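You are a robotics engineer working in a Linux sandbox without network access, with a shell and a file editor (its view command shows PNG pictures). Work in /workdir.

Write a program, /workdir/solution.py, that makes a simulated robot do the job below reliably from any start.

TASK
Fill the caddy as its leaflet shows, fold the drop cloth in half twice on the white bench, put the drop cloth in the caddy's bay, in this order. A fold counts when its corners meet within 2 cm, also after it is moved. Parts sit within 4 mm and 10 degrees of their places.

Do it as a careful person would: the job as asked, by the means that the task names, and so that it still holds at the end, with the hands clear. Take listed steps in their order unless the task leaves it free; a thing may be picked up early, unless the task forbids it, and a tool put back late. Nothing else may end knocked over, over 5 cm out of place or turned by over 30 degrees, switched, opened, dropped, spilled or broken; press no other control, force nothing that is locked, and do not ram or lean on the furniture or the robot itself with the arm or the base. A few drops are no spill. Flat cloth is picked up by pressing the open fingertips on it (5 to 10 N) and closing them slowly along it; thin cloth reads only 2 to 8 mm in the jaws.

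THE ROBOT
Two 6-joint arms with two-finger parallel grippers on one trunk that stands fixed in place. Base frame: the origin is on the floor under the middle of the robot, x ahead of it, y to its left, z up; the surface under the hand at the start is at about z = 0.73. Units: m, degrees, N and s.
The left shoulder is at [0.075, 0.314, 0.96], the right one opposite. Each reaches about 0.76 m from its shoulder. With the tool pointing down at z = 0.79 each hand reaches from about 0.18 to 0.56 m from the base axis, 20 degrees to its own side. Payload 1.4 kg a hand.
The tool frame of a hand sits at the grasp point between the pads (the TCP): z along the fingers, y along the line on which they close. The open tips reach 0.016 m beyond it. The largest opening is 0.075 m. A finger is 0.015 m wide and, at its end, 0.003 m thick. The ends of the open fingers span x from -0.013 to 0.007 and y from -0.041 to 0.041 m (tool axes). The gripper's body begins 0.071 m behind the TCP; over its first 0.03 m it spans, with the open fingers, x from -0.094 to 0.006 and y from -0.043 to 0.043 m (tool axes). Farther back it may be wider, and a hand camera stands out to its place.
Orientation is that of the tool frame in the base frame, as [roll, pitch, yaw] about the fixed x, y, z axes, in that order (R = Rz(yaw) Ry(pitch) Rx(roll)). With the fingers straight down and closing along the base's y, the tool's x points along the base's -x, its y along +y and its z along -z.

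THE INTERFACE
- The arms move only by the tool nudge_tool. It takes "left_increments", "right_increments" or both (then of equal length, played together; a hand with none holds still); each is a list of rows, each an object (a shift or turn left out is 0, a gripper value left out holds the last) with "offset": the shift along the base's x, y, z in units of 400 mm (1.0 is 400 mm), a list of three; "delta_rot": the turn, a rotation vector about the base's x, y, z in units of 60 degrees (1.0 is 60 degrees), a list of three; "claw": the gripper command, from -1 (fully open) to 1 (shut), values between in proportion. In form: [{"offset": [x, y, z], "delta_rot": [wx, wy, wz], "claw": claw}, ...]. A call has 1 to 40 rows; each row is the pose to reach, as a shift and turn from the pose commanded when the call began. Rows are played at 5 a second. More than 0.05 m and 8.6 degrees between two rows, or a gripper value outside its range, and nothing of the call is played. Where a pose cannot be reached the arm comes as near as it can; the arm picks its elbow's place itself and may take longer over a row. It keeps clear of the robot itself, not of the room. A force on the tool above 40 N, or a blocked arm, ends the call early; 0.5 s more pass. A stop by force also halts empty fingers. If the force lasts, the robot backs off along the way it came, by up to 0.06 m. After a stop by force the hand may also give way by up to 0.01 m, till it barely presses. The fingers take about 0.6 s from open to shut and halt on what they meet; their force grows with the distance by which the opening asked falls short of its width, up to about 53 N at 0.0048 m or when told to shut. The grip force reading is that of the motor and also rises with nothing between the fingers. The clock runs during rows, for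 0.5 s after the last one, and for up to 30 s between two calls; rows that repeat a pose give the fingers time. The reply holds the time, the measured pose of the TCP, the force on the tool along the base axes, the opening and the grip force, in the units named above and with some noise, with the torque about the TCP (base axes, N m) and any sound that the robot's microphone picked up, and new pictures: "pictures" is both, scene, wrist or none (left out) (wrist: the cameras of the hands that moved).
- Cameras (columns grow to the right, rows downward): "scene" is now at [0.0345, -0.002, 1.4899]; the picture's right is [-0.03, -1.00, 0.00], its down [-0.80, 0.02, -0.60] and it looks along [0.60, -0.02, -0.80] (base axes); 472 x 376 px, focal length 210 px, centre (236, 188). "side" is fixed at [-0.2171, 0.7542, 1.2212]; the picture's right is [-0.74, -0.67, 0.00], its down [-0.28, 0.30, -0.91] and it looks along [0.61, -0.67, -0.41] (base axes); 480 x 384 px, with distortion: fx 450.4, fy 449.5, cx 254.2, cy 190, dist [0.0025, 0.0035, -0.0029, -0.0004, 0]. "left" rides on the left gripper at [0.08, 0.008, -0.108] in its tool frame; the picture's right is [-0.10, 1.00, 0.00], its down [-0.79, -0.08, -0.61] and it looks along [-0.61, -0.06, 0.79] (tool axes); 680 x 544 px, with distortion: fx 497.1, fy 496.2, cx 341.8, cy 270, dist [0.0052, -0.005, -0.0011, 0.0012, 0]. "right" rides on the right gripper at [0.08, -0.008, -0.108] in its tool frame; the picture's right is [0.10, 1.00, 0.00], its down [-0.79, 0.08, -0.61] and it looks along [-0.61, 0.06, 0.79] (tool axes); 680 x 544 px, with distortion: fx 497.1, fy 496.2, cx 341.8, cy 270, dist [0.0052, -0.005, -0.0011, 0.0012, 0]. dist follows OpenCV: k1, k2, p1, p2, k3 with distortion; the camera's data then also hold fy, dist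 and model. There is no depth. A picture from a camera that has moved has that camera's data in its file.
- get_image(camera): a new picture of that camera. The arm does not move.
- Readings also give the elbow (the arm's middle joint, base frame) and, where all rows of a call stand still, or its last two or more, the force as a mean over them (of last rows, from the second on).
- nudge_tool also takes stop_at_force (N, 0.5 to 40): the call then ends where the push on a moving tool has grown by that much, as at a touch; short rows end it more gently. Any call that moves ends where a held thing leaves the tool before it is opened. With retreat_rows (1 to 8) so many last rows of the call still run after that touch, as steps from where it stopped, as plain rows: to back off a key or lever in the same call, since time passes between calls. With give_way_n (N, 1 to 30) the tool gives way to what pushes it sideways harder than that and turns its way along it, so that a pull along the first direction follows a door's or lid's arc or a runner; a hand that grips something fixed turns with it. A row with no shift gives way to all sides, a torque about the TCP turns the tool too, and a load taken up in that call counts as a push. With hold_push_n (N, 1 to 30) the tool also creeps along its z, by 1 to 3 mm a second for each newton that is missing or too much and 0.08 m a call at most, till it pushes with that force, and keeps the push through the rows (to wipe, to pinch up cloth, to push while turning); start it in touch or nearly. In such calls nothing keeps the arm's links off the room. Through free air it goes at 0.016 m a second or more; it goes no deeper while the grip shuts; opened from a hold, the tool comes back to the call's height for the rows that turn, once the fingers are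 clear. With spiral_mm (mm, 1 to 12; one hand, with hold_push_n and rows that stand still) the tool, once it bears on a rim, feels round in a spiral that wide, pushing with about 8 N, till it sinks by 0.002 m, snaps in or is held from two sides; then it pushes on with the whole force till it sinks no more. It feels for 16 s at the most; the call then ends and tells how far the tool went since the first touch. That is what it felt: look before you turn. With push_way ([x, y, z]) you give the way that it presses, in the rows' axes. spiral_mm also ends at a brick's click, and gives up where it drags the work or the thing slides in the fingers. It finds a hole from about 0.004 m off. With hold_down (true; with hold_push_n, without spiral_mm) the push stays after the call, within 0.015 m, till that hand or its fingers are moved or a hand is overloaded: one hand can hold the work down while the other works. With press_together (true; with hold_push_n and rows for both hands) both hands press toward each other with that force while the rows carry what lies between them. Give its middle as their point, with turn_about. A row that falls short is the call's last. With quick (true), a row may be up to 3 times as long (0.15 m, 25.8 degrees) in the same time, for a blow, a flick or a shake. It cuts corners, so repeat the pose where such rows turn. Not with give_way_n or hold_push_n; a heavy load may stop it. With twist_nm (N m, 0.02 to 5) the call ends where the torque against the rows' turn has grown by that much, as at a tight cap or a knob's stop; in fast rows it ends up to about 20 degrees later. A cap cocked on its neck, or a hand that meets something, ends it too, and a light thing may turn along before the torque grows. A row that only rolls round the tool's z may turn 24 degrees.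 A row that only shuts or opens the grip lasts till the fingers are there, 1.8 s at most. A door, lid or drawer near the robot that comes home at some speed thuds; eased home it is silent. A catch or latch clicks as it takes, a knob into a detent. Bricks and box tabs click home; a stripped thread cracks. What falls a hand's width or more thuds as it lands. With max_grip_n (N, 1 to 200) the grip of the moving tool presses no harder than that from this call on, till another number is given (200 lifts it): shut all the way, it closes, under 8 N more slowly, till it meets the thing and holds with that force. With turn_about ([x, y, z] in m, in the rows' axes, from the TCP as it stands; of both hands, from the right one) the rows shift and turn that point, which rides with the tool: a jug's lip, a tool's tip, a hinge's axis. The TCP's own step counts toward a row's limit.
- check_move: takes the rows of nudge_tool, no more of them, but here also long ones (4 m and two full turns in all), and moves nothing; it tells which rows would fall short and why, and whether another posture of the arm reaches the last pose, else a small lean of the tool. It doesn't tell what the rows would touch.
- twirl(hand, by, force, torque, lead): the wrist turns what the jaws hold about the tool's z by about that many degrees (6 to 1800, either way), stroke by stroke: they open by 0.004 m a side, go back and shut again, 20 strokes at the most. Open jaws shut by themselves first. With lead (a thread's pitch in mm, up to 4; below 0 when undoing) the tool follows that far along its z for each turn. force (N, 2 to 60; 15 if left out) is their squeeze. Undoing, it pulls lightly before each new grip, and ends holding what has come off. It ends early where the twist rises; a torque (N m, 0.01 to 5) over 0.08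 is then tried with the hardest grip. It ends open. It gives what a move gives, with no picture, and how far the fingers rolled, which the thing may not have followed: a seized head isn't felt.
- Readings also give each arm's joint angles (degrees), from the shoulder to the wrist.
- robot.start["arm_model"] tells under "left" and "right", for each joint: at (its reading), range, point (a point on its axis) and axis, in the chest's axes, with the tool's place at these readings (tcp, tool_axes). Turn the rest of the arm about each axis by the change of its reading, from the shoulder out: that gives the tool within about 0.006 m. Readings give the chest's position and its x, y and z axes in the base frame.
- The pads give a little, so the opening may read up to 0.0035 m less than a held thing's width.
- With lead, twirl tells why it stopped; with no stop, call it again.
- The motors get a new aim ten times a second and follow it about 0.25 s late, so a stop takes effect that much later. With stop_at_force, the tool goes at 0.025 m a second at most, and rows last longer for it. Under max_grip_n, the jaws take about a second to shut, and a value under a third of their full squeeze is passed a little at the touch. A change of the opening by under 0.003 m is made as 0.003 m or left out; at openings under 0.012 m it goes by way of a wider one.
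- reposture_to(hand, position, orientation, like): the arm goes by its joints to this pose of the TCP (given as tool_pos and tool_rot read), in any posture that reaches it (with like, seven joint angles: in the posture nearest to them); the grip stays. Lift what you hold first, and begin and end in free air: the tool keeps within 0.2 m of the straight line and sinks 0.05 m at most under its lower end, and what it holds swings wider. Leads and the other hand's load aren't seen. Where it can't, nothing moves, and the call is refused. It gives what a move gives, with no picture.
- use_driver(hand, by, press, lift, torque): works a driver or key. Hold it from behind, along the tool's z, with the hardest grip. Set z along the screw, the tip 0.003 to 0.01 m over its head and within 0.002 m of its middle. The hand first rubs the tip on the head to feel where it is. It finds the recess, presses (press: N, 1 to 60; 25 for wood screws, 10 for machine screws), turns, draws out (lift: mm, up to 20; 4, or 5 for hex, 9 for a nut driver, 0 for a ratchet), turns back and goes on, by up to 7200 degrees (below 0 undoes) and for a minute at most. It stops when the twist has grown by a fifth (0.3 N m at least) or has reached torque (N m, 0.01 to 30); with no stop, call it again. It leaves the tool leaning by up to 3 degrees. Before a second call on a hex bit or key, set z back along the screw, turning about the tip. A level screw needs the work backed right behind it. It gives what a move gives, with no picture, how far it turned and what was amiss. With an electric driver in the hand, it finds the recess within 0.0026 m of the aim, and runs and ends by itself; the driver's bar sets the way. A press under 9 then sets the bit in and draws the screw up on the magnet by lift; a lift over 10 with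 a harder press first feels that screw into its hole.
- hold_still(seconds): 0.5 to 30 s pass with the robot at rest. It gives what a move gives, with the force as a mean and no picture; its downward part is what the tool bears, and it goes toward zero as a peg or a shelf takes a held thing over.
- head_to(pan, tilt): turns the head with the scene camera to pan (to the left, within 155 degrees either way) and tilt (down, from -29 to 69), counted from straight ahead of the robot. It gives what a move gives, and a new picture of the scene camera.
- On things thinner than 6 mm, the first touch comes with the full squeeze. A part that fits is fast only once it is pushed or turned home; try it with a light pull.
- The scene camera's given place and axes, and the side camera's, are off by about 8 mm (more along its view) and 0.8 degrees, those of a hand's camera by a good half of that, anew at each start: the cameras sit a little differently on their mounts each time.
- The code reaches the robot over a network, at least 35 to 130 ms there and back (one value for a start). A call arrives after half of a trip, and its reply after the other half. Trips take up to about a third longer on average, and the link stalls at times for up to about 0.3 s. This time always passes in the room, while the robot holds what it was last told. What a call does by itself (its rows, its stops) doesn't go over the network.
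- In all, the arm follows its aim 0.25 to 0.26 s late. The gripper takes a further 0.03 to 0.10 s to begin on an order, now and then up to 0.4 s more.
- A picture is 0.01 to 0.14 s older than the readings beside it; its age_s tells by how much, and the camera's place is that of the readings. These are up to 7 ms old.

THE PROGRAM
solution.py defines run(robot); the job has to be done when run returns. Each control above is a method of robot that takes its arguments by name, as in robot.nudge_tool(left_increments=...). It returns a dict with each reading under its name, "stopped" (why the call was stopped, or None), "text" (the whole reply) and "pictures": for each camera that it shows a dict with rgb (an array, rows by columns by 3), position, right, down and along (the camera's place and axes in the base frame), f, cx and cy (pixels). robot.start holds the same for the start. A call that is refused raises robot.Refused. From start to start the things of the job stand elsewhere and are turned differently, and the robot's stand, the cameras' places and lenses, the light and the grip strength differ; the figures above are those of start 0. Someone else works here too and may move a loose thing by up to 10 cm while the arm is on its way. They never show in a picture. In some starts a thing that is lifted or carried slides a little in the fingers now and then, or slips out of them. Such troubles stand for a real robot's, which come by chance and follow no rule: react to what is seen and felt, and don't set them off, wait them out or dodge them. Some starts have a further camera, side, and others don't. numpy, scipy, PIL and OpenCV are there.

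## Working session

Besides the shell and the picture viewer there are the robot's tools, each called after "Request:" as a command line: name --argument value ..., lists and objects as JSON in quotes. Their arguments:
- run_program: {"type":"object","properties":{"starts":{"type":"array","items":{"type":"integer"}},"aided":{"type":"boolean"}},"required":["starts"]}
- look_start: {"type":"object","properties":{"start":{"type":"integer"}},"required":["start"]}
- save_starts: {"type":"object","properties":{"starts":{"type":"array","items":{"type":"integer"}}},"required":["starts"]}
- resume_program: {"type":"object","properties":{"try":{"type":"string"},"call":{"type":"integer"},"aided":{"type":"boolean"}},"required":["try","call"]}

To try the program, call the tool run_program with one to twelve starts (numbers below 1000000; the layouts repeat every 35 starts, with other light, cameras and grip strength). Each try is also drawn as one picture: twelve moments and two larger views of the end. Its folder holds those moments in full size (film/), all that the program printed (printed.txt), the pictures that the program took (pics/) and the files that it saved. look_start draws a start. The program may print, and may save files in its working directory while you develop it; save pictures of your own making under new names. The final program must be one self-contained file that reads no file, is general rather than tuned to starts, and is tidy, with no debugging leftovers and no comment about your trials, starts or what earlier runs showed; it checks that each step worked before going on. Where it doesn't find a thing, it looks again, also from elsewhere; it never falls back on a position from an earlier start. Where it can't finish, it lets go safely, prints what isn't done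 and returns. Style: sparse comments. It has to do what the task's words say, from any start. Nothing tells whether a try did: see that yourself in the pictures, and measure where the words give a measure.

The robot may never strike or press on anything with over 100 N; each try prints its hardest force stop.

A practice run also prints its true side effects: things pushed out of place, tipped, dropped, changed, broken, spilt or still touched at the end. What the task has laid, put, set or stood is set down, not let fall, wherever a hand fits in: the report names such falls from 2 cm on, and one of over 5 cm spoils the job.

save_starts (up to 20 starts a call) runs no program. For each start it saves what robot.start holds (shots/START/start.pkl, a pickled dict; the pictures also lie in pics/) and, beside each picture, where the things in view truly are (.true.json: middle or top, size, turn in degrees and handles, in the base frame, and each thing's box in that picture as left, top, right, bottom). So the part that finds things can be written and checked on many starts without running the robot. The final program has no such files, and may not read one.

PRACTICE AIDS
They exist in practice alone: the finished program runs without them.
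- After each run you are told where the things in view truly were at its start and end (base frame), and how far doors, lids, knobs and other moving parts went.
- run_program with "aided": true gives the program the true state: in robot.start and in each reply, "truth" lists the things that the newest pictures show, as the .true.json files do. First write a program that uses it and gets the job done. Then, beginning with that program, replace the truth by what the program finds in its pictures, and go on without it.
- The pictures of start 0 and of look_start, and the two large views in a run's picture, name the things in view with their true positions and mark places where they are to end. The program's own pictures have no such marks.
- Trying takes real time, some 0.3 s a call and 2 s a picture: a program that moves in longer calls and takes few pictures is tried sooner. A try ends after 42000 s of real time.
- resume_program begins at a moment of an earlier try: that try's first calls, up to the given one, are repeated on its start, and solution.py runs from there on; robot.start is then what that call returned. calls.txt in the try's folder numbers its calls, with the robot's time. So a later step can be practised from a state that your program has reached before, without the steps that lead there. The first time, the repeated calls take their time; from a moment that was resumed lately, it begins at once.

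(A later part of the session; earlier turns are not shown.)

Request:
run_program --starts '[1,2,3,5,7,8,12,13,15,16]' --aided true

```text
start 1: the program ran to its end; ended at 86 s after 43 calls; force stops 0; side effects: none; picture: runs/023_start1/film.png
truly, at the start (base frame, m): paint caddy middle [0.388, -0.405, 0.748], turned -81.0 degrees; red paint pot middle [0.282, 0.275, 0.764], turned -7.0 degrees; yellow paint pot middle [0.55, 0.272, 0.745], turned 87.0 degrees; green paint pot middle [0.23, 0.196, 0.764], turned 110.0 degrees; blue paint pot middle [0.359, 0.35, 0.752], turned -53.0 degrees; black paint pot middle [0.302, 0.342, 0.752], turned 129.0 degrees; stencil brush middle [0.475, 0.298, 0.791], turned -90.0 degrees; stencil brush middle [0.475, 0.246, 0.791], turned -90.0 degrees; stencil brush middle [0.475, 0.194, 0.791], turned -90.0 degrees; drop cloth middle [0.395, -0.02, 0.731], its own corners [[0.195, 0.127, 0.731], [0.197, -0.168, 0.731], [0.593, -0.166, 0.731], [0.593, 0.125, 0.731]], 99% lying open; white bench top [0.495, -0.27, 0.73], turned -90.0 degrees; caddy's bay top [0.442, -0.397, 0.736], turned -81.0 degrees; brown project board middle [0.37, 0.245, 0.745], turned -90.0 degrees; paint caddy leaflet middle [0.714, -0.039, 0.863], turned -90.0 degrees
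truly, at the end (base frame, m): paint caddy middle [0.388, -0.405, 0.748], turned -81.0 degrees; red paint pot middle [0.282, 0.275, 0.764], turned -7.0 degrees; yellow paint pot middle [0.55, 0.272, 0.745], turned 87.0 degrees; green paint pot middle [0.23, 0.196, 0.764], turned 110.0 degrees; blue paint pot middle [0.359, 0.35, 0.752], turned -53.0 degrees; black paint pot middle [0.302, 0.342, 0.752], turned 129.0 degrees; stencil brush middle [0.475, 0.298, 0.791], turned -90.0 degrees; stencil brush middle [0.475, 0.246, 0.791], turned -90.0 degrees; stencil brush middle [0.475, 0.194, 0.791], turned -90.0 degrees; drop cloth middle [0.39, -0.033, 0.732], its own corners [[0.497, 0.106, 0.731], [0.47, -0.19, 0.731], [0.472, -0.189, 0.732], [0.496, 0.107, 0.733]], 51% lying open; white bench top [0.495, -0.27, 0.73], turned -90.0 degrees; caddy's bay top [0.442, -0.397, 0.736], turned -81.0 degrees; paint caddy leaflet middle [0.714, -0.039, 0.863], turned -90.0 degrees; brown project board middle [0.37, 0.245, 0.745], turned -90.0 degrees; tile collage leaflet middle [0.564, 0.03, 0.508], turned -90.0 degrees
ERR

start 2: the program ran to its end; ended at 88 s after 44 calls; force stops 0; side effects: drop cloth is still touched; picture: runs/023_start2/film.png
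truly, at the start (base frame, m): paint caddy middle [0.532, -0.352, 0.748], turned -73.0 degrees; red paint pot middle [0.638, 0.333, 0.745], turned 95.0 degrees; yellow paint pot middle [0.51, 0.31, 0.764], turned 71.0 degrees; green paint pot middle [0.354, 0.388, 0.745], turned 7.0 degrees; blue paint pot middle [0.295, 0.261, 0.752], turned -104.0 degrees; white paint pot middle [0.542, 0.205, 0.752], turned -159.0 degrees; black paint pot middle [0.552, 0.422, 0.752], turned 22.0 degrees; stencil brush middle [0.557, 0.351, 0.791], turned -84.0 degrees; stencil brush middle [0.563, 0.3, 0.791], turned -84.0 degrees; stencil brush middle [0.568, 0.248, 0.791], turned -84.0 degrees; drop cloth middle [0.445, 0.03, 0.731], its own corners [[0.245, 0.177, 0.731], [0.247, -0.118, 0.731], [0.643, -0.116, 0.731], [0.643, 0.175, 0.731]], 99% lying open; white bench top [0.545, -0.22, 0.73], turned -90.0 degrees; caddy's bay top [0.585, -0.336, 0.736], turned -73.0 degrees; brown project board middle [0.459, 0.288, 0.745], turned -84.0 degrees
truly, at the end (base frame, m): paint caddy middle [0.532, -0.352, 0.748], turned -73.0 degrees; red paint pot middle [0.638, 0.333, 0.745], turned 95.0 degrees; yellow paint pot middle [0.51, 0.31, 0.764], turned 71.0 degrees; green paint pot middle [0.354, 0.388, 0.745], turned 7.0 degrees; blue paint pot middle [0.295, 0.261, 0.752], turned -104.0 degrees; white paint pot middle [0.542, 0.205, 0.752], turned -159.0 degrees; black paint pot middle [0.552, 0.422, 0.752], turned 22.0 degrees; stencil brush middle [0.557, 0.351, 0.791], turned -84.0 degrees; stencil brush middle [0.563, 0.3, 0.791], turned -84.0 degrees; stencil brush middle [0.568, 0.248, 0.791], turned -84.0 degrees; drop cloth middle [0.393, -0.01, 0.741], its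 own corners [[0.492, 0.124, 0.731], [0.467, -0.164, 0.731], [0.465, -0.167, 0.731], [0.495, 0.123, 0.733]], 44% lying open; white bench top [0.545, -0.22, 0.73], turned -90.0 degrees; caddy's bay top [0.585, -0.336, 0.736], turned -73.0 degrees; paint caddy leaflet middle [0.76, 0.082, 0.863], turned -90.0 degrees; tile collage leaflet middle [0.614, 0.08, 0.508], turned -90.0 degrees; brown project board middle [0.459, 0.288, 0.745], turned -84.0 degrees
ERR

start 3: the program ran to its end; ended at 92 s after 45 calls; force stops 0; side effects: drop cloth is still touched; picture: runs/023_start3/film.png
truly, at the start (base frame, m): paint caddy middle [0.483, -0.323, 0.748], turned 82.0 degrees; red paint pot middle [0.518, 0.361, 0.752], turned 51.0 degrees; yellow paint pot middle [0.646, 0.196, 0.752], turned -145.0 degrees; green paint pot middle [0.62, 0.272, 0.752], turned 55.0 degrees; blue paint pot middle [0.488, 0.179, 0.764], turned -91.0 degrees; white paint pot middle [0.393, 0.356, 0.745], turned 176.0 degrees; black paint pot middle [0.305, 0.362, 0.752], turned -56.0 degrees; stencil brush middle [0.543, 0.273, 0.791], turned -94.0 degrees; stencil brush middle [0.539, 0.221, 0.791], turned -94.0 degrees; stencil brush middle [0.535, 0.169, 0.791], turned -94.0 degrees; drop cloth middle [0.495, -0.02, 0.731], its own corners [[0.295, 0.127, 0.731], [0.297, -0.168, 0.731], [0.693, -0.166, 0.731], [0.693, 0.125, 0.731]], 99% lying open; white bench top [0.595, -0.27, 0.73], turned -90.0 degrees; caddy's bay top [0.428, -0.316, 0.736], turned 82.0 degrees; brown project board middle [0.434, 0.229, 0.745], turned -94.0 degrees
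truly, at the end (base frame, m): paint caddy middle [0.483, -0.323, 0.748], turned 82.0 degrees; red paint pot middle [0.518, 0.361, 0.752], turned 51.0 degrees; yellow paint pot middle [0.646, 0.196, 0.752], turned -145.0 degrees; green paint pot middle [0.62, 0.272, 0.752], turned 55.0 degrees; blue paint pot middle [0.488, 0.179, 0.764], turned -91.0 degrees; white paint pot middle [0.393, 0.356, 0.745], turned 176.0 degrees; black paint pot middle [0.305, 0.362, 0.752], turned -56.0 degrees; stencil brush middle [0.543, 0.273, 0.791], turned -94.0 degrees; stencil brush middle [0.539, 0.221, 0.791], turned -94.0 degrees; stencil brush middle [0.535, 0.169, 0.791], turned -94.0 degrees; drop cloth middle [0.377, -0.006, 0.741], its own corners [[0.449, 0.147, 0.731], [0.473, -0.144, 0.731], [0.477, -0.137, 0.732], [0.453, 0.145, 0.733]], 45% lying open; white bench top [0.595, -0.27, 0.73], turned -90.0 degrees; caddy's bay top [0.428, -0.316, 0.736], turned 82.0 degrees; brown project board middle [0.434, 0.229, 0.745], turned -94.0 degrees; tile collage leaflet middle [0.664, 0.03, 0.508], turned -90.0 degrees; paint caddy leaflet middle [0.819, 0.039, 0.863], turned -90.0 degrees
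ERR

start 5: the program ran to its end; ended at 92 s after 43 calls; force stops 0; side effects: drop cloth is still touched; picture: runs/023_start5/film.png
truly, at the start (base frame, m): paint caddy middle [0.509, -0.343, 0.748], turned 167.0 degrees; red paint pot middle [0.387, 0.524, 0.752], turned 116.0 degrees; yellow paint pot middle [0.31, 0.499, 0.752], turned -164.0 degrees; green paint pot middle [0.612, 0.471, 0.745], turned -72.0 degrees; blue paint pot middle [0.448, 0.435, 0.764], turned 38.0 degrees; white paint pot middle [0.331, 0.28, 0.753], turned -127.0 degrees; black paint pot middle [0.325, 0.405, 0.764], turned 84.0 degrees; stencil brush middle [0.535, 0.432, 0.791], turned -87.0 degrees; stencil brush middle [0.538, 0.38, 0.791], turned -87.0 degrees; stencil brush middle [0.541, 0.328, 0.791], turned -87.0 degrees; drop cloth middle [0.445, 0.13, 0.731], its own corners [[0.245, 0.277, 0.731], [0.247, -0.018, 0.731], [0.643, -0.016, 0.731], [0.643, 0.275, 0.731]], 99% lying open; white bench top [0.545, -0.12, 0.73], turned -90.0 degrees; brown project board middle [0.433, 0.375, 0.745], turned -87.0 degrees
truly, at the end (base frame, m): paint caddy middle [0.509, -0.343, 0.748], turned 167.0 degrees; red paint pot middle [0.387, 0.524, 0.752], turned 116.0 degrees; yellow paint pot middle [0.31, 0.499, 0.752], turned -164.0 degrees; green paint pot middle [0.612, 0.471, 0.745], turned -72.0 degrees; blue paint pot middle [0.448, 0.435, 0.764], turned 38.0 degrees; white paint pot middle [0.399, 0.282, 0.752], turned -32.0 degrees; black paint pot middle [0.325, 0.405, 0.764], turned 84.0 degrees; stencil brush middle [0.535, 0.432, 0.791], turned -87.0 degrees; stencil brush middle [0.538, 0.38, 0.791], turned -87.0 degrees;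 stencil brush middle [0.541, 0.328, 0.791], turned -87.0 degrees; drop cloth middle [0.398, 0.07, 0.744], its own corners [[0.502, 0.202, 0.731], [0.454, -0.091, 0.731], [0.425, -0.083, 0.733], [0.502, 0.201, 0.733]], 40% lying open; caddy's bay top [0.497, -0.396, 0.736], turned 167.0 degrees; paint caddy leaflet middle [0.765, 0.169, 0.863], turned -90.0 degrees; tile collage leaflet middle [0.614, 0.18, 0.508], turned -90.0 degrees; brown project board middle [0.433, 0.375, 0.745], turned -87.0 degrees
ERR

start 7: the program ran to its end; ended at 86 s after 44 calls; force stops 0; side effects: drop cloth is still touched; picture: runs/023_start7/film.png
truly, at the start (base frame, m): paint caddy middle [0.419, -0.316, 0.748], turned -94.0 degrees; red paint pot middle [0.333, 0.286, 0.764], turned 71.0 degrees; yellow paint pot middle [0.566, 0.276, 0.752], turned 147.0 degrees; green paint pot middle [0.38, 0.372, 0.752], turned 52.0 degrees; blue paint pot middle [0.483, 0.399, 0.752], turned -45.0 degrees; white paint pot middle [0.235, 0.415, 0.752], turned -143.0 degrees; black paint pot middle [0.268, 0.224, 0.764], turned -127.0 degrees; stencil brush middle [0.469, 0.334, 0.791], turned -85.0 degrees; stencil brush middle [0.474, 0.283, 0.791], turned -85.0 degrees; stencil brush middle [0.479, 0.231, 0.791], turned -85.0 degrees; drop cloth middle [0.431, 0.046, 0.732], its own corners [[0.24, 0.199, 0.75], [0.226, -0.092, 0.731], [0.623, -0.109, 0.731], [0.635, 0.181, 0.731]], 100% lying open; white bench top [0.545, -0.22, 0.73], turned -90.0 degrees; caddy's bay top [0.474, -0.319, 0.736], turned -94.0 degrees; brown project board middle [0.369, 0.273, 0.745], turned -85.0 degrees
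truly, at the end (base frame, m): paint caddy middle [0.419, -0.316, 0.748], turned -94.0 degrees; red paint pot middle [0.333, 0.286, 0.764], turned 71.0 degrees; yellow paint pot middle [0.566, 0.276, 0.752], turned 147.0 degrees; green paint pot middle [0.38, 0.372, 0.752], turned 52.0 degrees; blue paint pot middle [0.483, 0.399, 0.752], turned -45.0 degrees; white paint pot middle [0.235, 0.415, 0.752], turned -143.0 degrees; black paint pot middle [0.268, 0.224, 0.764], turned -127.0 degrees; stencil brush middle [0.469, 0.334, 0.791], turned -85.0 degrees; stencil brush middle [0.474, 0.283, 0.791], turned -85.0 degrees; stencil brush middle [0.479, 0.231, 0.791], turned -85.0 degrees; drop cloth middle [0.403, 0.022, 0.731], its own corners [[0.483, 0.178, 0.731], [0.507, -0.119, 0.731], [0.508, -0.12, 0.732], [0.485, 0.178, 0.733]], 51% lying open; white bench top [0.545, -0.22, 0.73], turned -90.0 degrees; paint caddy leaflet middle [0.763, 0.074, 0.863], turned -93.0 degrees; brown project board middle [0.369, 0.273, 0.745], turned -85.0 degrees; tile collage leaflet middle [0.614, 0.08, 0.508], turned -90.0 degrees
ERR

start 8: the program ran to its end; ended at 94 s after 44 calls; force stops 0; side effects: drop cloth is still touched; picture: runs/023_start8/film.png
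truly, at the start (base frame, m): paint caddy middle [0.437, -0.273, 0.748], turned -94.0 degrees; red paint pot middle [0.31, 0.425, 0.752], turned -180.0 degrees; yellow paint pot middle [0.407, 0.43, 0.752], turned 80.0 degrees; green paint pot middle [0.593, 0.278, 0.745], turned -83.0 degrees; blue paint pot middle [0.293, 0.256, 0.764], turned 173.0 degrees; white paint pot middle [0.55, 0.4, 0.752], turned -136.0 degrees; black paint pot middle [0.21, 0.289, 0.752], turned -1.0 degrees; stencil brush middle [0.515, 0.341, 0.791], turned -84.0 degrees; stencil brush middle [0.521, 0.29, 0.791], turned -84.0 degrees; stencil brush middle [0.526, 0.238, 0.791], turned -84.0 degrees; drop cloth middle [0.445, 0.049, 0.731], its own corners [[0.236, 0.182, 0.731], [0.257, -0.112, 0.731], [0.653, -0.083, 0.731], [0.632, 0.206, 0.731]], 100% lying open; caddy's bay top [0.492, -0.277, 0.736], turned -94.0 degrees; brown project board middle [0.416, 0.279, 0.745], turned -84.0 degrees
truly, at the end (base frame, m): paint caddy middle [0.437, -0.273, 0.748], turned -94.0 degrees; red paint pot middle [0.31, 0.425, 0.752], turned -180.0 degrees; yellow paint pot middle [0.407, 0.43, 0.752], turned 80.0 degrees; green paint pot middle [0.593, 0.278, 0.745], turned -83.0 degrees; blue paint pot middle [0.293, 0.256, 0.764], turned 173.0 degrees; white paint pot middle [0.55, 0.4, 0.752], turned -136.0 degrees; black paint pot middle [0.21, 0.289, 0.752], turned -1.0 degrees; stencil brush middle [0.515, 0.341, 0.791], turned -84.0 degrees; stencil brush middle [0.521, 0.29, 0.791], turned -84.0 degrees; stencil brush middle [0.526, 0.238, 0.791], turned -84.0 degrees; drop cloth middle [0.376, 0.052, 0.74], its own corners [[0.46, 0.2, 0.731], [0.469, -0.097, 0.731], [0.47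, -0.099, 0.732], [0.462, 0.199, 0.733]], 45% lying open; white bench top [0.545, -0.22, 0.73], turned -90.0 degrees; caddy's bay top [0.492, -0.277, 0.736], turned -94.0 degrees; paint caddy leaflet middle [0.773, 0.022, 0.863], turned -89.0 degrees; brown project board middle [0.416, 0.278, 0.745], turned -84.0 degrees
ERR

start 12: the program ran to its end; ended at 85 s after 45 calls; force stops 0; side effects: drop cloth is still touched; picture: runs/023_start12/film.png
truly, at the start (base frame, m): paint caddy middle [0.463, -0.342, 0.748], turned -95.0 degrees; red paint pot middle [0.3, 0.4, 0.752], turned 131.0 degrees; yellow paint pot middle [0.246, 0.281, 0.764], turned 99.0 degrees; green paint pot middle [0.268, 0.222, 0.764], turned -112.0 degrees; blue paint pot middle [0.575, 0.367, 0.752], turned 54.0 degrees; white paint pot middle [0.485, 0.413, 0.752], turned -81.0 degrees; black paint pot middle [0.553, 0.236, 0.752], turned -104.0 degrees; stencil brush middle [0.487, 0.341, 0.791], turned -87.0 degrees; stencil brush middle [0.49, 0.289, 0.791], turned -87.0 degrees; stencil brush middle [0.493, 0.237, 0.791], turned -87.0 degrees; drop cloth middle [0.445, 0.03, 0.731], its own corners [[0.245, 0.177, 0.731], [0.247, -0.118, 0.731], [0.643, -0.116, 0.731], [0.643, 0.175, 0.731]], 99% lying open; white bench top [0.545, -0.22, 0.73], turned -90.0 degrees; caddy's bay top [0.518, -0.347, 0.736], turned -95.0 degrees; brown project board middle [0.385, 0.283, 0.745], turned -87.0 degrees
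truly, at the end (base frame, m): paint caddy middle [0.463, -0.342, 0.748], turned -95.0 degrees; red paint pot middle [0.3, 0.4, 0.752], turned 131.0 degrees; yellow paint pot middle [0.246, 0.281, 0.764], turned 99.0 degrees; green paint pot middle [0.268, 0.222, 0.764], turned -112.0 degrees; blue paint pot middle [0.575, 0.367, 0.752], turned 54.0 degrees; white paint pot middle [0.485, 0.413, 0.752], turned -81.0 degrees; black paint pot middle [0.553, 0.236, 0.752], turned -104.0 degrees; stencil brush middle [0.487, 0.341, 0.791], turned -87.0 degrees; stencil brush middle [0.49, 0.289, 0.791], turned -87.0 degrees; stencil brush middle [0.493, 0.237, 0.791], turned -87.0 degrees; drop cloth middle [0.395, 0.02, 0.737], its own corners [[0.5, 0.154, 0.731], [0.47, -0.138, 0.731], [0.478, -0.124, 0.74], [0.502, 0.153, 0.733]], 47% lying open; white bench top [0.545, -0.22, 0.73], turned -90.0 degrees; caddy's bay top [0.518, -0.347, 0.736], turned -95.0 degrees; paint caddy leaflet middle [0.771, 0.034, 0.863], turned -90.0 degrees; brown project board middle [0.385, 0.283, 0.745], turned -87.0 degrees; tile collage leaflet middle [0.614, 0.08, 0.508], turned -90.0 degrees
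ERR

start 13: the program ran to its end; ended at 89 s after 45 calls; force stops 0; side effects: drop cloth is still touched; picture: runs/023_start13/film.png
truly, at the start (base frame, m): paint caddy middle [0.467, -0.285, 0.748], turned -172.0 degrees; red paint pot middle [0.314, 0.478, 0.752], turned 119.0 degrees; yellow paint pot middle [0.387, 0.371, 0.764], turned -169.0 degrees; green paint pot middle [0.574, 0.453, 0.752], turned -55.0 degrees; blue paint pot middle [0.566, 0.374, 0.752], turned -176.0 degrees; white paint pot middle [0.475, 0.53, 0.752], turned -91.0 degrees; black paint pot middle [0.427, 0.317, 0.764], turned -116.0 degrees; stencil brush middle [0.486, 0.424, 0.791], turned -94.0 degrees; stencil brush middle [0.483, 0.372, 0.791], turned -94.0 degrees; stencil brush middle [0.479, 0.32, 0.791], turned -94.0 degrees; drop cloth middle [0.445, 0.13, 0.731], its own corners [[0.245, 0.277, 0.731], [0.247, -0.018, 0.731], [0.643, -0.016, 0.731], [0.643, 0.275, 0.731]], 99% lying open; white bench top [0.545, -0.12, 0.73], turned -90.0 degrees; caddy's bay top [0.474, -0.34, 0.736], turned -172.0 degrees; brown project board middle [0.378, 0.38, 0.745], turned -94.0 degrees
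truly, at the end (base frame, m): paint caddy middle [0.467, -0.285, 0.748], turned -172.0 degrees; red paint pot middle [0.314, 0.478, 0.752], turned 119.0 degrees; yellow paint pot middle [0.387, 0.371, 0.764], turned -169.0 degrees; green paint pot middle [0.574, 0.453, 0.752], turned -55.0 degrees; blue paint pot middle [0.566, 0.374, 0.752], turned -176.0 degrees; white paint pot middle [0.475, 0.53, 0.752], turned -91.0 degrees; black paint pot middle [0.427, 0.317, 0.764], turned -116.0 degrees; stencil brush middle [0.486, 0.424, 0.791], turned -94.0 degrees; stencil brush middle [0.483, 0.372, 0.791], turned -94.0 degrees; stencil brush middle [0.479, 0.32, 0.791], turned -94.0 degrees; drop cloth middle [0.392, 0.098, 0.742], its own corners [[0.498, 0.23, 0.731], [0.451, -0.065, 0.731], [0.452, -0.069, 0.732], [0.502, 0.225, 0.733]], 42% lying open; white bench top [0.545, -0.12, 0.73], turned -90.0 degrees; caddy's bay top [0.474, -0.34, 0.736], turned -172.0 degrees; brown project board middle [0.378, 0.38, 0.745], turned -94.0 degrees; paint caddy leaflet middle [0.769, 0.144, 0.863], turned -89.0 degrees
ERR

start 15: the program ran to its end; ended at 87 s after 43 calls; force stops 0; side effects: none; picture: runs/023_start15/film.png
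truly, at the start (base frame, m): paint caddy middle [0.398, -0.405, 0.748], turned 14.0 degrees; red paint pot middle [0.582, 0.341, 0.745], turned 93.0 degrees; yellow paint pot middle [0.458, 0.252, 0.764], turned 102.0 degrees; green paint pot middle [0.354, 0.42, 0.752], turned -46.0 degrees; blue paint pot middle [0.591, 0.286, 0.752], turned 74.0 degrees; white paint pot middle [0.467, 0.431, 0.752], turned -70.0 degrees; black paint pot middle [0.412, 0.223, 0.764], turned -72.0 degrees; stencil brush middle [0.497, 0.347, 0.791], turned -85.0 degrees; stencil brush middle [0.502, 0.295, 0.791], turned -85.0 degrees; stencil brush middle [0.506, 0.243, 0.791], turned -85.0 degrees; drop cloth middle [0.445, 0.03, 0.731], its own corners [[0.245, 0.177, 0.731], [0.247, -0.118, 0.731], [0.643, -0.116, 0.731], [0.643, 0.175, 0.731]], 99% lying open; white bench top [0.545, -0.22, 0.73], turned -90.0 degrees; caddy's bay top [0.385, -0.351, 0.736], turned 14.0 degrees; brown project board middle [0.397, 0.286, 0.745], turned -85.0 degrees
truly, at the end (base frame, m): paint caddy middle [0.398, -0.405, 0.748], turned 14.0 degrees; red paint pot middle [0.582, 0.341, 0.745], turned 93.0 degrees; yellow paint pot middle [0.458, 0.252, 0.764], turned 102.0 degrees; green paint pot middle [0.354, 0.42, 0.752], turned -46.0 degrees; blue paint pot middle [0.591, 0.286, 0.752], turned 74.0 degrees; white paint pot middle [0.467, 0.431, 0.752], turned -70.0 degrees; black paint pot middle [0.412, 0.223, 0.764], turned -72.0 degrees; stencil brush middle [0.497, 0.347, 0.791], turned -85.0 degrees; stencil brush middle [0.502, 0.295, 0.791], turned -85.0 degrees; stencil brush middle [0.506, 0.243, 0.791], turned -85.0 degrees; drop cloth middle [0.403, 0.032, 0.732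], its own corners [[0.515, 0.166, 0.731], [0.477, -0.127, 0.731], [0.475, -0.128, 0.732], [0.516, 0.165, 0.733]], 51% lying open; white bench top [0.545, -0.22, 0.73], turned -90.0 degrees; caddy's bay top [0.385, -0.351, 0.736], turned 14.0 degrees; paint caddy leaflet middle [0.76, 0.026, 0.863], turned -87.0 degrees; brown project board middle [0.397, 0.286, 0.745], turned -85.0 degrees; tile collage leaflet middle [0.614, 0.08, 0.508], turned -90.0 degrees
ERR

start 16: the program ran to its end; ended at 92 s after 43 calls; force stops 0; side effects: drop cloth is still touched; picture: runs/023_start16/film.png
truly, at the start (base frame, m): paint caddy middle [0.483, -0.393, 0.748], turned 79.0 degrees; red paint pot middle [0.581, 0.352, 0.752], turned 19.0 degrees; yellow paint pot middle [0.272, 0.334, 0.752], turned 32.0 degrees; green paint pot middle [0.412, 0.368, 0.752], turned 144.0 degrees; blue paint pot middle [0.596, 0.193, 0.752], turned -18.0 degrees; white paint pot middle [0.401, 0.254, 0.764], turned 37.0 degrees; black paint pot middle [0.237, 0.202, 0.764], turned -17.0 degrees; stencil brush middle [0.474, 0.279, 0.791], turned -95.0 degrees; stencil brush middle [0.47, 0.227, 0.791], turned -95.0 degrees; stencil brush middle [0.466, 0.176, 0.791], turned -95.0 degrees; drop cloth middle [0.445, -0.02, 0.731], its own corners [[0.245, 0.127, 0.731], [0.247, -0.168, 0.731], [0.643, -0.166, 0.731], [0.643, 0.125, 0.731]], 99% lying open; white bench top [0.545, -0.27, 0.73], turned -90.0 degrees; caddy's bay top [0.429, -0.383, 0.736], turned 79.0 degrees; brown project board middle [0.365, 0.236, 0.745], turned -95.0 degrees
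truly, at the end (base frame, m): paint caddy middle [0.483, -0.393, 0.748], turned 79.0 degrees; red paint pot middle [0.581, 0.352, 0.752], turned 19.0 degrees; yellow paint pot middle [0.272, 0.334, 0.752], turned 32.0 degrees; green paint pot middle [0.412, 0.368, 0.752], turned 144.0 degrees; blue paint pot middle [0.596, 0.193, 0.752], turned -18.0 degrees; white paint pot middle [0.401, 0.254, 0.764], turned 37.0 degrees; black paint pot middle [0.237, 0.202, 0.764], turned -17.0 degrees; stencil brush middle [0.474, 0.279, 0.791], turned -95.0 degrees; stencil brush middle [0.47, 0.227, 0.791], turned -95.0 degrees; stencil brush middle [0.466, 0.176, 0.791], turned -95.0 degrees; drop cloth middle [0.394, -0.011, 0.742], its own corners [[0.483, 0.133, 0.731], [0.471, -0.162, 0.731], [0.467, -0.167, 0.731], [0.49, 0.128, 0.733]], 44% lying open; caddy's bay top [0.429, -0.383, 0.736], turned 79.0 degrees; brown project board middle [0.365, 0.236, 0.745], turned -95.0 degrees; tile collage leaflet middle [0.614, 0.03, 0.508], turned -90.0 degrees; paint caddy leaflet middle [0.765, 0.046, 0.863], turned -85.0 degrees
ERR
```

```bash
cd /workdir; for s in 1 2 3 5 7 8 12 13 15 16; do echo "-- $s"; grep -E ">>|Error|Trouble:|SITE 1" runs/023_start$s/log.txt | cut -c1-190; done
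```

```text
-- 1
   SITE 1 [ 0.46 -0.19] 80 (25, 50) g 0.00 f 0.05 [0,0,0,0,0]
   >> FOLD1 L,R [[-1,0,-2],[-2,4,-1]] K [2,2,2] [299,9,2]
   >> hem left (0.035, 0.005, 6) w 0.0 slope 5 slid 8 [[213,205,-2],[154,-87,-2],[156,-85,-1],[212,206,0]]
   >> lifted (0.035, 0.07, 0.35) L 156 w 0.0 [[5,-15,1],[6,-17,2]]
   >> traced (0.022, 0.024) lean 51 tip [3,-2,1] [[-24,-33,-6],[-23,-35,-5]]
   >> HELD 2 w 0.0 [[-19,-27,-24],[-21,-25,-24]]
<run_path>.Trouble: empty
-- 2
   SITE 1 [ 0.46  -0.175] 80 (25, 50) g 0.00 f 0.05 [0,0,0,0,0]
   >> FOLD1 L,R [[-1,3,-2],[1,4,-1]] K [2,5,2] [300,11,2]
   >> hem left (0.045, 0.005, 6) w 0.0025 slope 5 slid 4 [[210,220,-4],[146,-67,-4],[149,-69,-3],[213,219,-2]]
   >> lifted (0.045, 0.085, 0.45) L 151 w 0.0025 [[7,-9,1],[5,-12,2]]
   >> traced (0.026, 0.026) lean 53 tip [2,-2,1] [[-18,-31,-6],[-22,-29,-5]]
   >> HELD 4 w 0.0 [[-17,-25,-21],[-15,-27,-22]]
<run_path>.Trouble: empty
-- 3
   SITE 1 [ 0.46  -0.145] 90 (40, 40) g 0.54 f 1.46 [0,0,0,0,0]
   >> FOLD1 L,R [[0,5,-2],[1,3,-1]] K [-6,8,2] [291,4,2]
   >> hem left (0.035, 0.005, 6) w 0.0021 slope 5 slid 9 [[213,230,-9],[166,-64,-9],[166,-66,-8],[216,226,-7]]
   >> lifted (0.035, 0.07, 0.35) L 156 w 0.0021 [[8,-20,1],[5,-21,2]]
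   >> traced (0.022, 0.024) lean 42 tip [3,-2,1] [[-7,-30,-6],[-2,-38,-6]]
   >> HELD 8 w 0.0 [[-12,-30,-17],[-20,-28,-16]]
<run_path>.Trouble: empty
-- 5
   SITE 1 [ 0.48 -0.1 ] 80 (40, 40) g 0.00 f 0.63 [0,0,0,0,0]
   >> FOLD1 L,R [[-1,0,-2],[-1,2,-1]] K [7,1,2] [305,13,2]
   >> hem left (0.045, 0.005, 6) w 0.002 slope 5 slid 11 [[202,232,-4],[143,-58,-4],[143,-58,-2],[202,231,-2]]
   >> lifted (0.045, 0.085, 0.45) L 142 w 0.002 [[3,-14,1],[2,-15,3]]
   >> traced (0.026, 0.026) lean 41 tip [3,-4,-1] [[-34,-29,-4],[-32,0,-2]]
   >> HELD 30 w 0.0 [[-10,-35,-40],[11,-22,-23]]
<run_path>.Trouble: empty
-- 7
   SITE 1 [ 0.48 -0.1 ] 90 (25, 50) g 0.06 f 0.05 [0,0,0,0,0]
   >> FOLD1 L,R [[0,2,-2],[2,3,-1]] K [-7,5,2] [291,0,2]
   >> hem left (0.035, 0.005, 6) w 0.0 slope 5 slid 7 [[222,220,-1],[144,-67,-1],[146,-69,0],[223,220,1]]
   >> lifted (0.035, 0.07, 0.35) L 158 w 0.0 [[1,2,1],[-1,-1,2]]
   >> traced (0.022, 0.024) lean 51 tip [1,1,4] [[-24,-50,-9],[-25,-52,-8]]
   >> HELD 2 w 0.0 [[-39,-28,-30],[-39,-28,-32]]
<run_path>.Trouble: empty
-- 8
   SITE 1 [ 0.46 -0.1 ] 90 (25, 40) g 0.44 f 0.38 [0,0,1,0,0]
   >> FOLD1 L,R [[0,2,-3],[1,3,-1]] K [-2,-1,2] [295,-2,2]
   >> hem left (0.045, 0.005, 6) w 0.0046 slope 4 slid 9 [[208,221,-1],[136,-65,-1],[138,-67,1],[211,220,1]]
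   >> lifted (0.045, 0.085, 0.45) L 148 w 0.0046 [[-1,-1,1],[-2,-4,3]]
   >> traced (0.026, 0.026) lean 41 tip [2,0,1] [[-37,-24,-6],[-39,-25,-5]]
   >> HELD 2 w 0.0 [[-8,-35,-23],[-8,-36,-26]]
<run_path>.Trouble: empty
-- 12
   SITE 1 [ 0.46  -0.145] 80 (25, 50) g 0.00 f 0.05 [0,0,0,0,0]
   >> FOLD1 L,R [[0,2,-2],[0,2,-2]] K [3,-2,2] [301,3,2]
   >> hem left (0.035, 0.005, 6) w 0.0032 slope 5 slid 14 [[211,232,0],[148,-56,0],[146,-58,1],[213,230,2]]
   >> lifted (0.035, 0.07, 0.35) L 147 w 0.0022 [[6,-11,1],[4,-10,2]]
   >> traced (0.022, 0.024) lean 50 tip [2,1,0] [[-20,-35,-5],[-2,-40,1]]
   >> HELD 18 w 0.0 [[-24,-26,-22],[-35,-12,-19]]
<run_path>.Trouble: empty
-- 13
   SITE 1 [ 0.46 -0.04] 80 (40, 40) g 0.00 f 0.63 [0,0,0,3,0]
   >> FOLD1 L,R [[2,6,-2],[3,2,-1]] K [6,2,2] [304,13,2]
   >> hem left (0.045, 0.005, 6) w 0.0022 slope 5 slid 9 [[201,219,1],[125,-67,1],[125,-71,2],[205,216,3]]
   >> lifted (0.045, 0.085, 0.45) L 147 w 0.0022 [[-4,5,1],[-8,3,2]]
   >> traced (0.026, 0.026) lean 42 tip [11,-12,17] [[-50,-18,-22],[-53,-20,-21]]
   >> HELD 4 w 0.0 [[-9,-43,-44],[-8,-45,-48]]
<run_path>.Trouble: empty
-- 15
   SITE 1 [ 0.48 -0.13] 80 (25, 50) g 0.00 f 0.05 [0,0,0,0,0]
   >> FOLD1 L,R [[1,1,-2],[2,1,-2]] K [5,0,2] [302,10,2]
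   >> hem left (0.035, 0.005, 6) w 0.0 slope 5 slid 5 [[222,220,-2],[154,-66,-2],[152,-67,-1],[223,219,0]]
   >> lifted (0.035, 0.07, 0.35) L 160 w 0.0 [[4,-5,1],[3,-4,2]]
   >> traced (0.022, 0.024) lean 51 tip [2,-6,10] [[-25,-17,-15],[-26,-15,-14]]
   >> HELD 2 w 0.0 [[-5,-29,-14],[-3,-28,-15]]
<run_path>.Trouble: empty
-- 16
   SITE 1 [ 0.46  -0.175] 80 (25, 50) g 0.00 f 0.05 [0,0,0,0,0]
   >> FOLD1 L,R [[4,7,-2],[4,2,-1]] K [5,1,2] [302,12,2]
   >> hem left (0.045, 0.005, 6) w 0.0021 slope 5 slid 8 [[204,226,-3],[152,-64,-3],[151,-68,-3],[210,220,-1]]
   >> lifted (0.045, 0.085, 0.45) L 146 w 0.002 [[13,-19,1],[9,-18,1]]
   >> traced (0.026, 0.026) lean 52 tip [2,7,-1] [[-15,-46,-4],[-20,-43,-4]]
   >> HELD 6 w 0.0 [[-37,-23,-23],[-32,-25,-26]]
<run_path>.Trouble: empty
```

```bash
cd /workdir && cat dev/sheet.py; grep -E "^[0-9]+ |CLOTH" runs/023_start2/log.txt | cut -c1-150 | tail -22
```

```text
# sheet.py run cam calls... -> /tmp/s.png ; cam may be a list like side,left ; crop via env CROP=x0,y0,x1,y1 (side/scene), K scale
exec(open('/workdir/dev/lib.py').read())
run,cams=sys.argv[1],sys.argv[2].split(',');C=calls(run);want=[int(x) for x in sys.argv[3:]]
crop=[int(x) for x in os.environ['CROP'].split(',')] if 'CROP' in os.environ else None
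W=int(os.environ.get('W',400));ims=[]
for i in want:
    for j in range(i,len(C)):
        p=C[j][2].get('pictures') or {}
        hit=[c for c in cams if c in p]
        if hit:
            for c in hit:
                im=cv2.imdecode(p[c]['rgb'],1)[...,::-1]
                if crop: im=im[crop[1]:crop[3],crop[0]:crop[2]]
                im=cv2.resize(im,(W,int(W*im.shape[0]/im.shape[1])),interpolation=cv2.INTER_CUBIC if W>im.shape[1] else cv2.INTER_AREA).copy()
                cv2.putText(im,f'{j} {c}',(4,16),0,.5,(0,0,255),2);ims.append(im)
            break
n=int(os.environ.get('N',4));h=max(i.shape[0] for i in ims)
out=np.zeros((h*((len(ims)+n-1)//n),W*n,3),np.uint8)
for k,im in enumerate(ims): out[h*(k//n):h*(k//n)+im.shape[0],W*(k%n):W*(k%n+1)]=im
cv2.imwrite(os.environ.get('O','/tmp/s.png'),out)
14 arc 7 left p [0.5597 0.0916 0.9661] pitch 28.1 F [0.5 0.6 1.9] w 0.0022 g 57.4 stop None
14 arc 7 right p [ 0.5133 -0.1688  0.9608] pitch 16.5 F [-9.4 -1.1 -4.2] w 0.0022 g 57.8 stop None
   CLOTH arc 15 t 38 [[0.572, 0.105, 0.767], [0.503, -0.183, 0.764], [0.505, -0.182, 0.763], [0.58, 0.102, 0.771]] 0.963 0.09
16 arc 9 left p [0.519  0.101  0.9041] pitch 20.5 F [ 7.9 -2.1  0.7] w 0.0022 g 56.7 stop None
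16 arc 9 right p [ 0.4763 -0.162   0.9112] pitch 15.6 F [5.5 1.7 0.3] w 0.0022 g 57.0 stop None
   CLOTH arc 17 t 40 [[0.563, 0.096, 0.731], [0.497, -0.192, 0.731], [0.505, -0.194, 0.731], [0.569, 0.096, 0.732]] 0.911 0.16
18 arc 13 left p [0.3148 0.1367 0.7487] pitch 33.0 F [ 1.7 -0.5  3.8] w 0.0022 g 57.1 stop None
18 arc 13 right p [ 0.275  -0.1311  0.7502] pitch 23.6 F [ 2.3 -1.2  3.6] w 0.0022 g 56.8 stop None
   CLOTH arc 19 t 45 [[0.496, 0.118, 0.731], [0.448, -0.175, 0.731], [0.452, -0.177, 0.732], [0.499, 0.117, 0.733]] 0.754 0.5
   CLOTH FOLD1 23 t 48 [[0.496, 0.118, 0.731], [0.448, -0.175, 0.731], [0.452, -0.177, 0.732], [0.499, 0.118, 0.733]] 0.742 0.52
24 LOOK right p [ 0.4512 -0.175   0.8638] pitch 4.9 F [-8.8 -2.4 -0.8] w 0.0241 g 0.1 stop None
29 over left p [ 0.2791 -0.1168  0.7559] pitch 8.8 F [-3.7  8.5  2.1] w 0.0532 g 0.0 stop None
31 pressed left p [ 0.2812 -0.1184  0.7482] pitch 9.0 F [-3.2  6.9  9.1] w 0.0532 g 0.1 stop None
32 closing left p [ 0.3074 -0.1153  0.7466] pitch 14.0 F [-7.6  6.3  8.7] w 0.0050 g 6.0 stop None
33 eased left p [ 0.3088 -0.1148  0.7497] pitch 14.2 F [-2.7  3.8  1.5] w 0.0025 g 56.8 stop None
   CLOTH hem 34 t 68 [[0.493, 0.122, 0.731], [0.459, -0.17, 0.731], [0.462, -0.172, 0.732], [0.496, 0.121, 0.733]] 0.751 0.49
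   CLOTH lifted 36 t 74 [[0.493, 0.122, 0.731], [0.46, -0.171, 0.731], [0.463, -0.173, 0.732], [0.496, 0.121, 0.733]] 0.836 0.44
39 entered right p [ 0.375  -0.092   0.7707] pitch 57.2 F [ 0.1 -0.5  3.3] w 0.0602 g 0.0 stop None
40 traced right p [ 0.4454 -0.1283  0.7699] pitch 52.5 F [-8.6  1.   2.4] w 0.0602 g 0.1 stop None
   CLOTH traced 41 t 85 [[0.492, 0.124, 0.731], [0.469, -0.162, 0.731], [0.466, -0.165, 0.732], [0.495, 0.123, 0.733]] 0.837 0.44
43 gripped right p [ 0.4511 -0.1448  0.7469] pitch 52.2 F [-2.8  1.8  2.5] w 0.0000 g 44.2 stop None
   CLOTH held 44 t 88 [[0.492, 0.124, 0.731], [0.467, -0.164, 0.731], [0.465, -0.167, 0.731], [0.495, 0.123, 0.733]] 0.837 0.44
```

```bash
cd /workdir && W=450 N=4 python dev/sheet.py 023_start2 left,right,side 24 33 36 38 39 40 43 44
```

```text
(no output)
```

View /tmp/s.png

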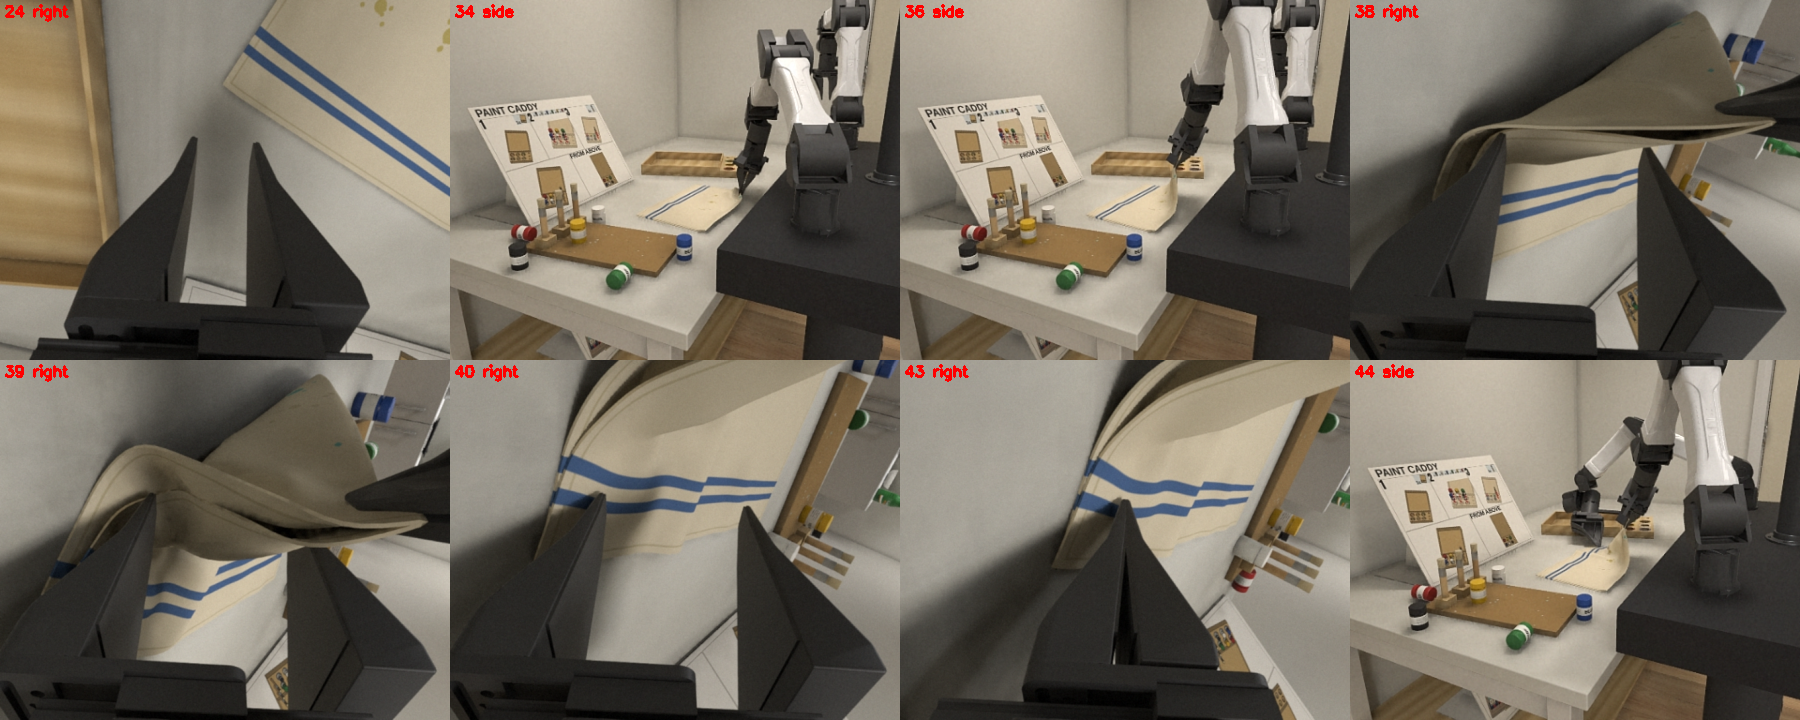

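```bash
cd /workdir && for s in 1 7 15 12; do n=$(grep -E "^[0-9]+ over left" runs/023_start$s/log.txt | tail -1 | cut -d' ' -f1); m=$(grep -E "^[0-9]+ closing left" runs/023_start$s/log.txt | tail -1 | cut -d' ' -f1); k=$(grep -E "^[0-9]+ entered" runs/023_start$s/log.txt | tail -1 | cut -d' ' -f1); O=/tmp/s$s.png W=400 N=5 python dev/sheet.py 023_start$s left 20 $n $m $((k-1)); done; python -c "
import cv2,numpy as np
cv2.imwrite('/tmp/s.png',np.vstack([cv2.imread(f'/tmp/s{s}.png')[:,:1600] for s in (1,7,15,12)]))"
```

```text
(no output)
```

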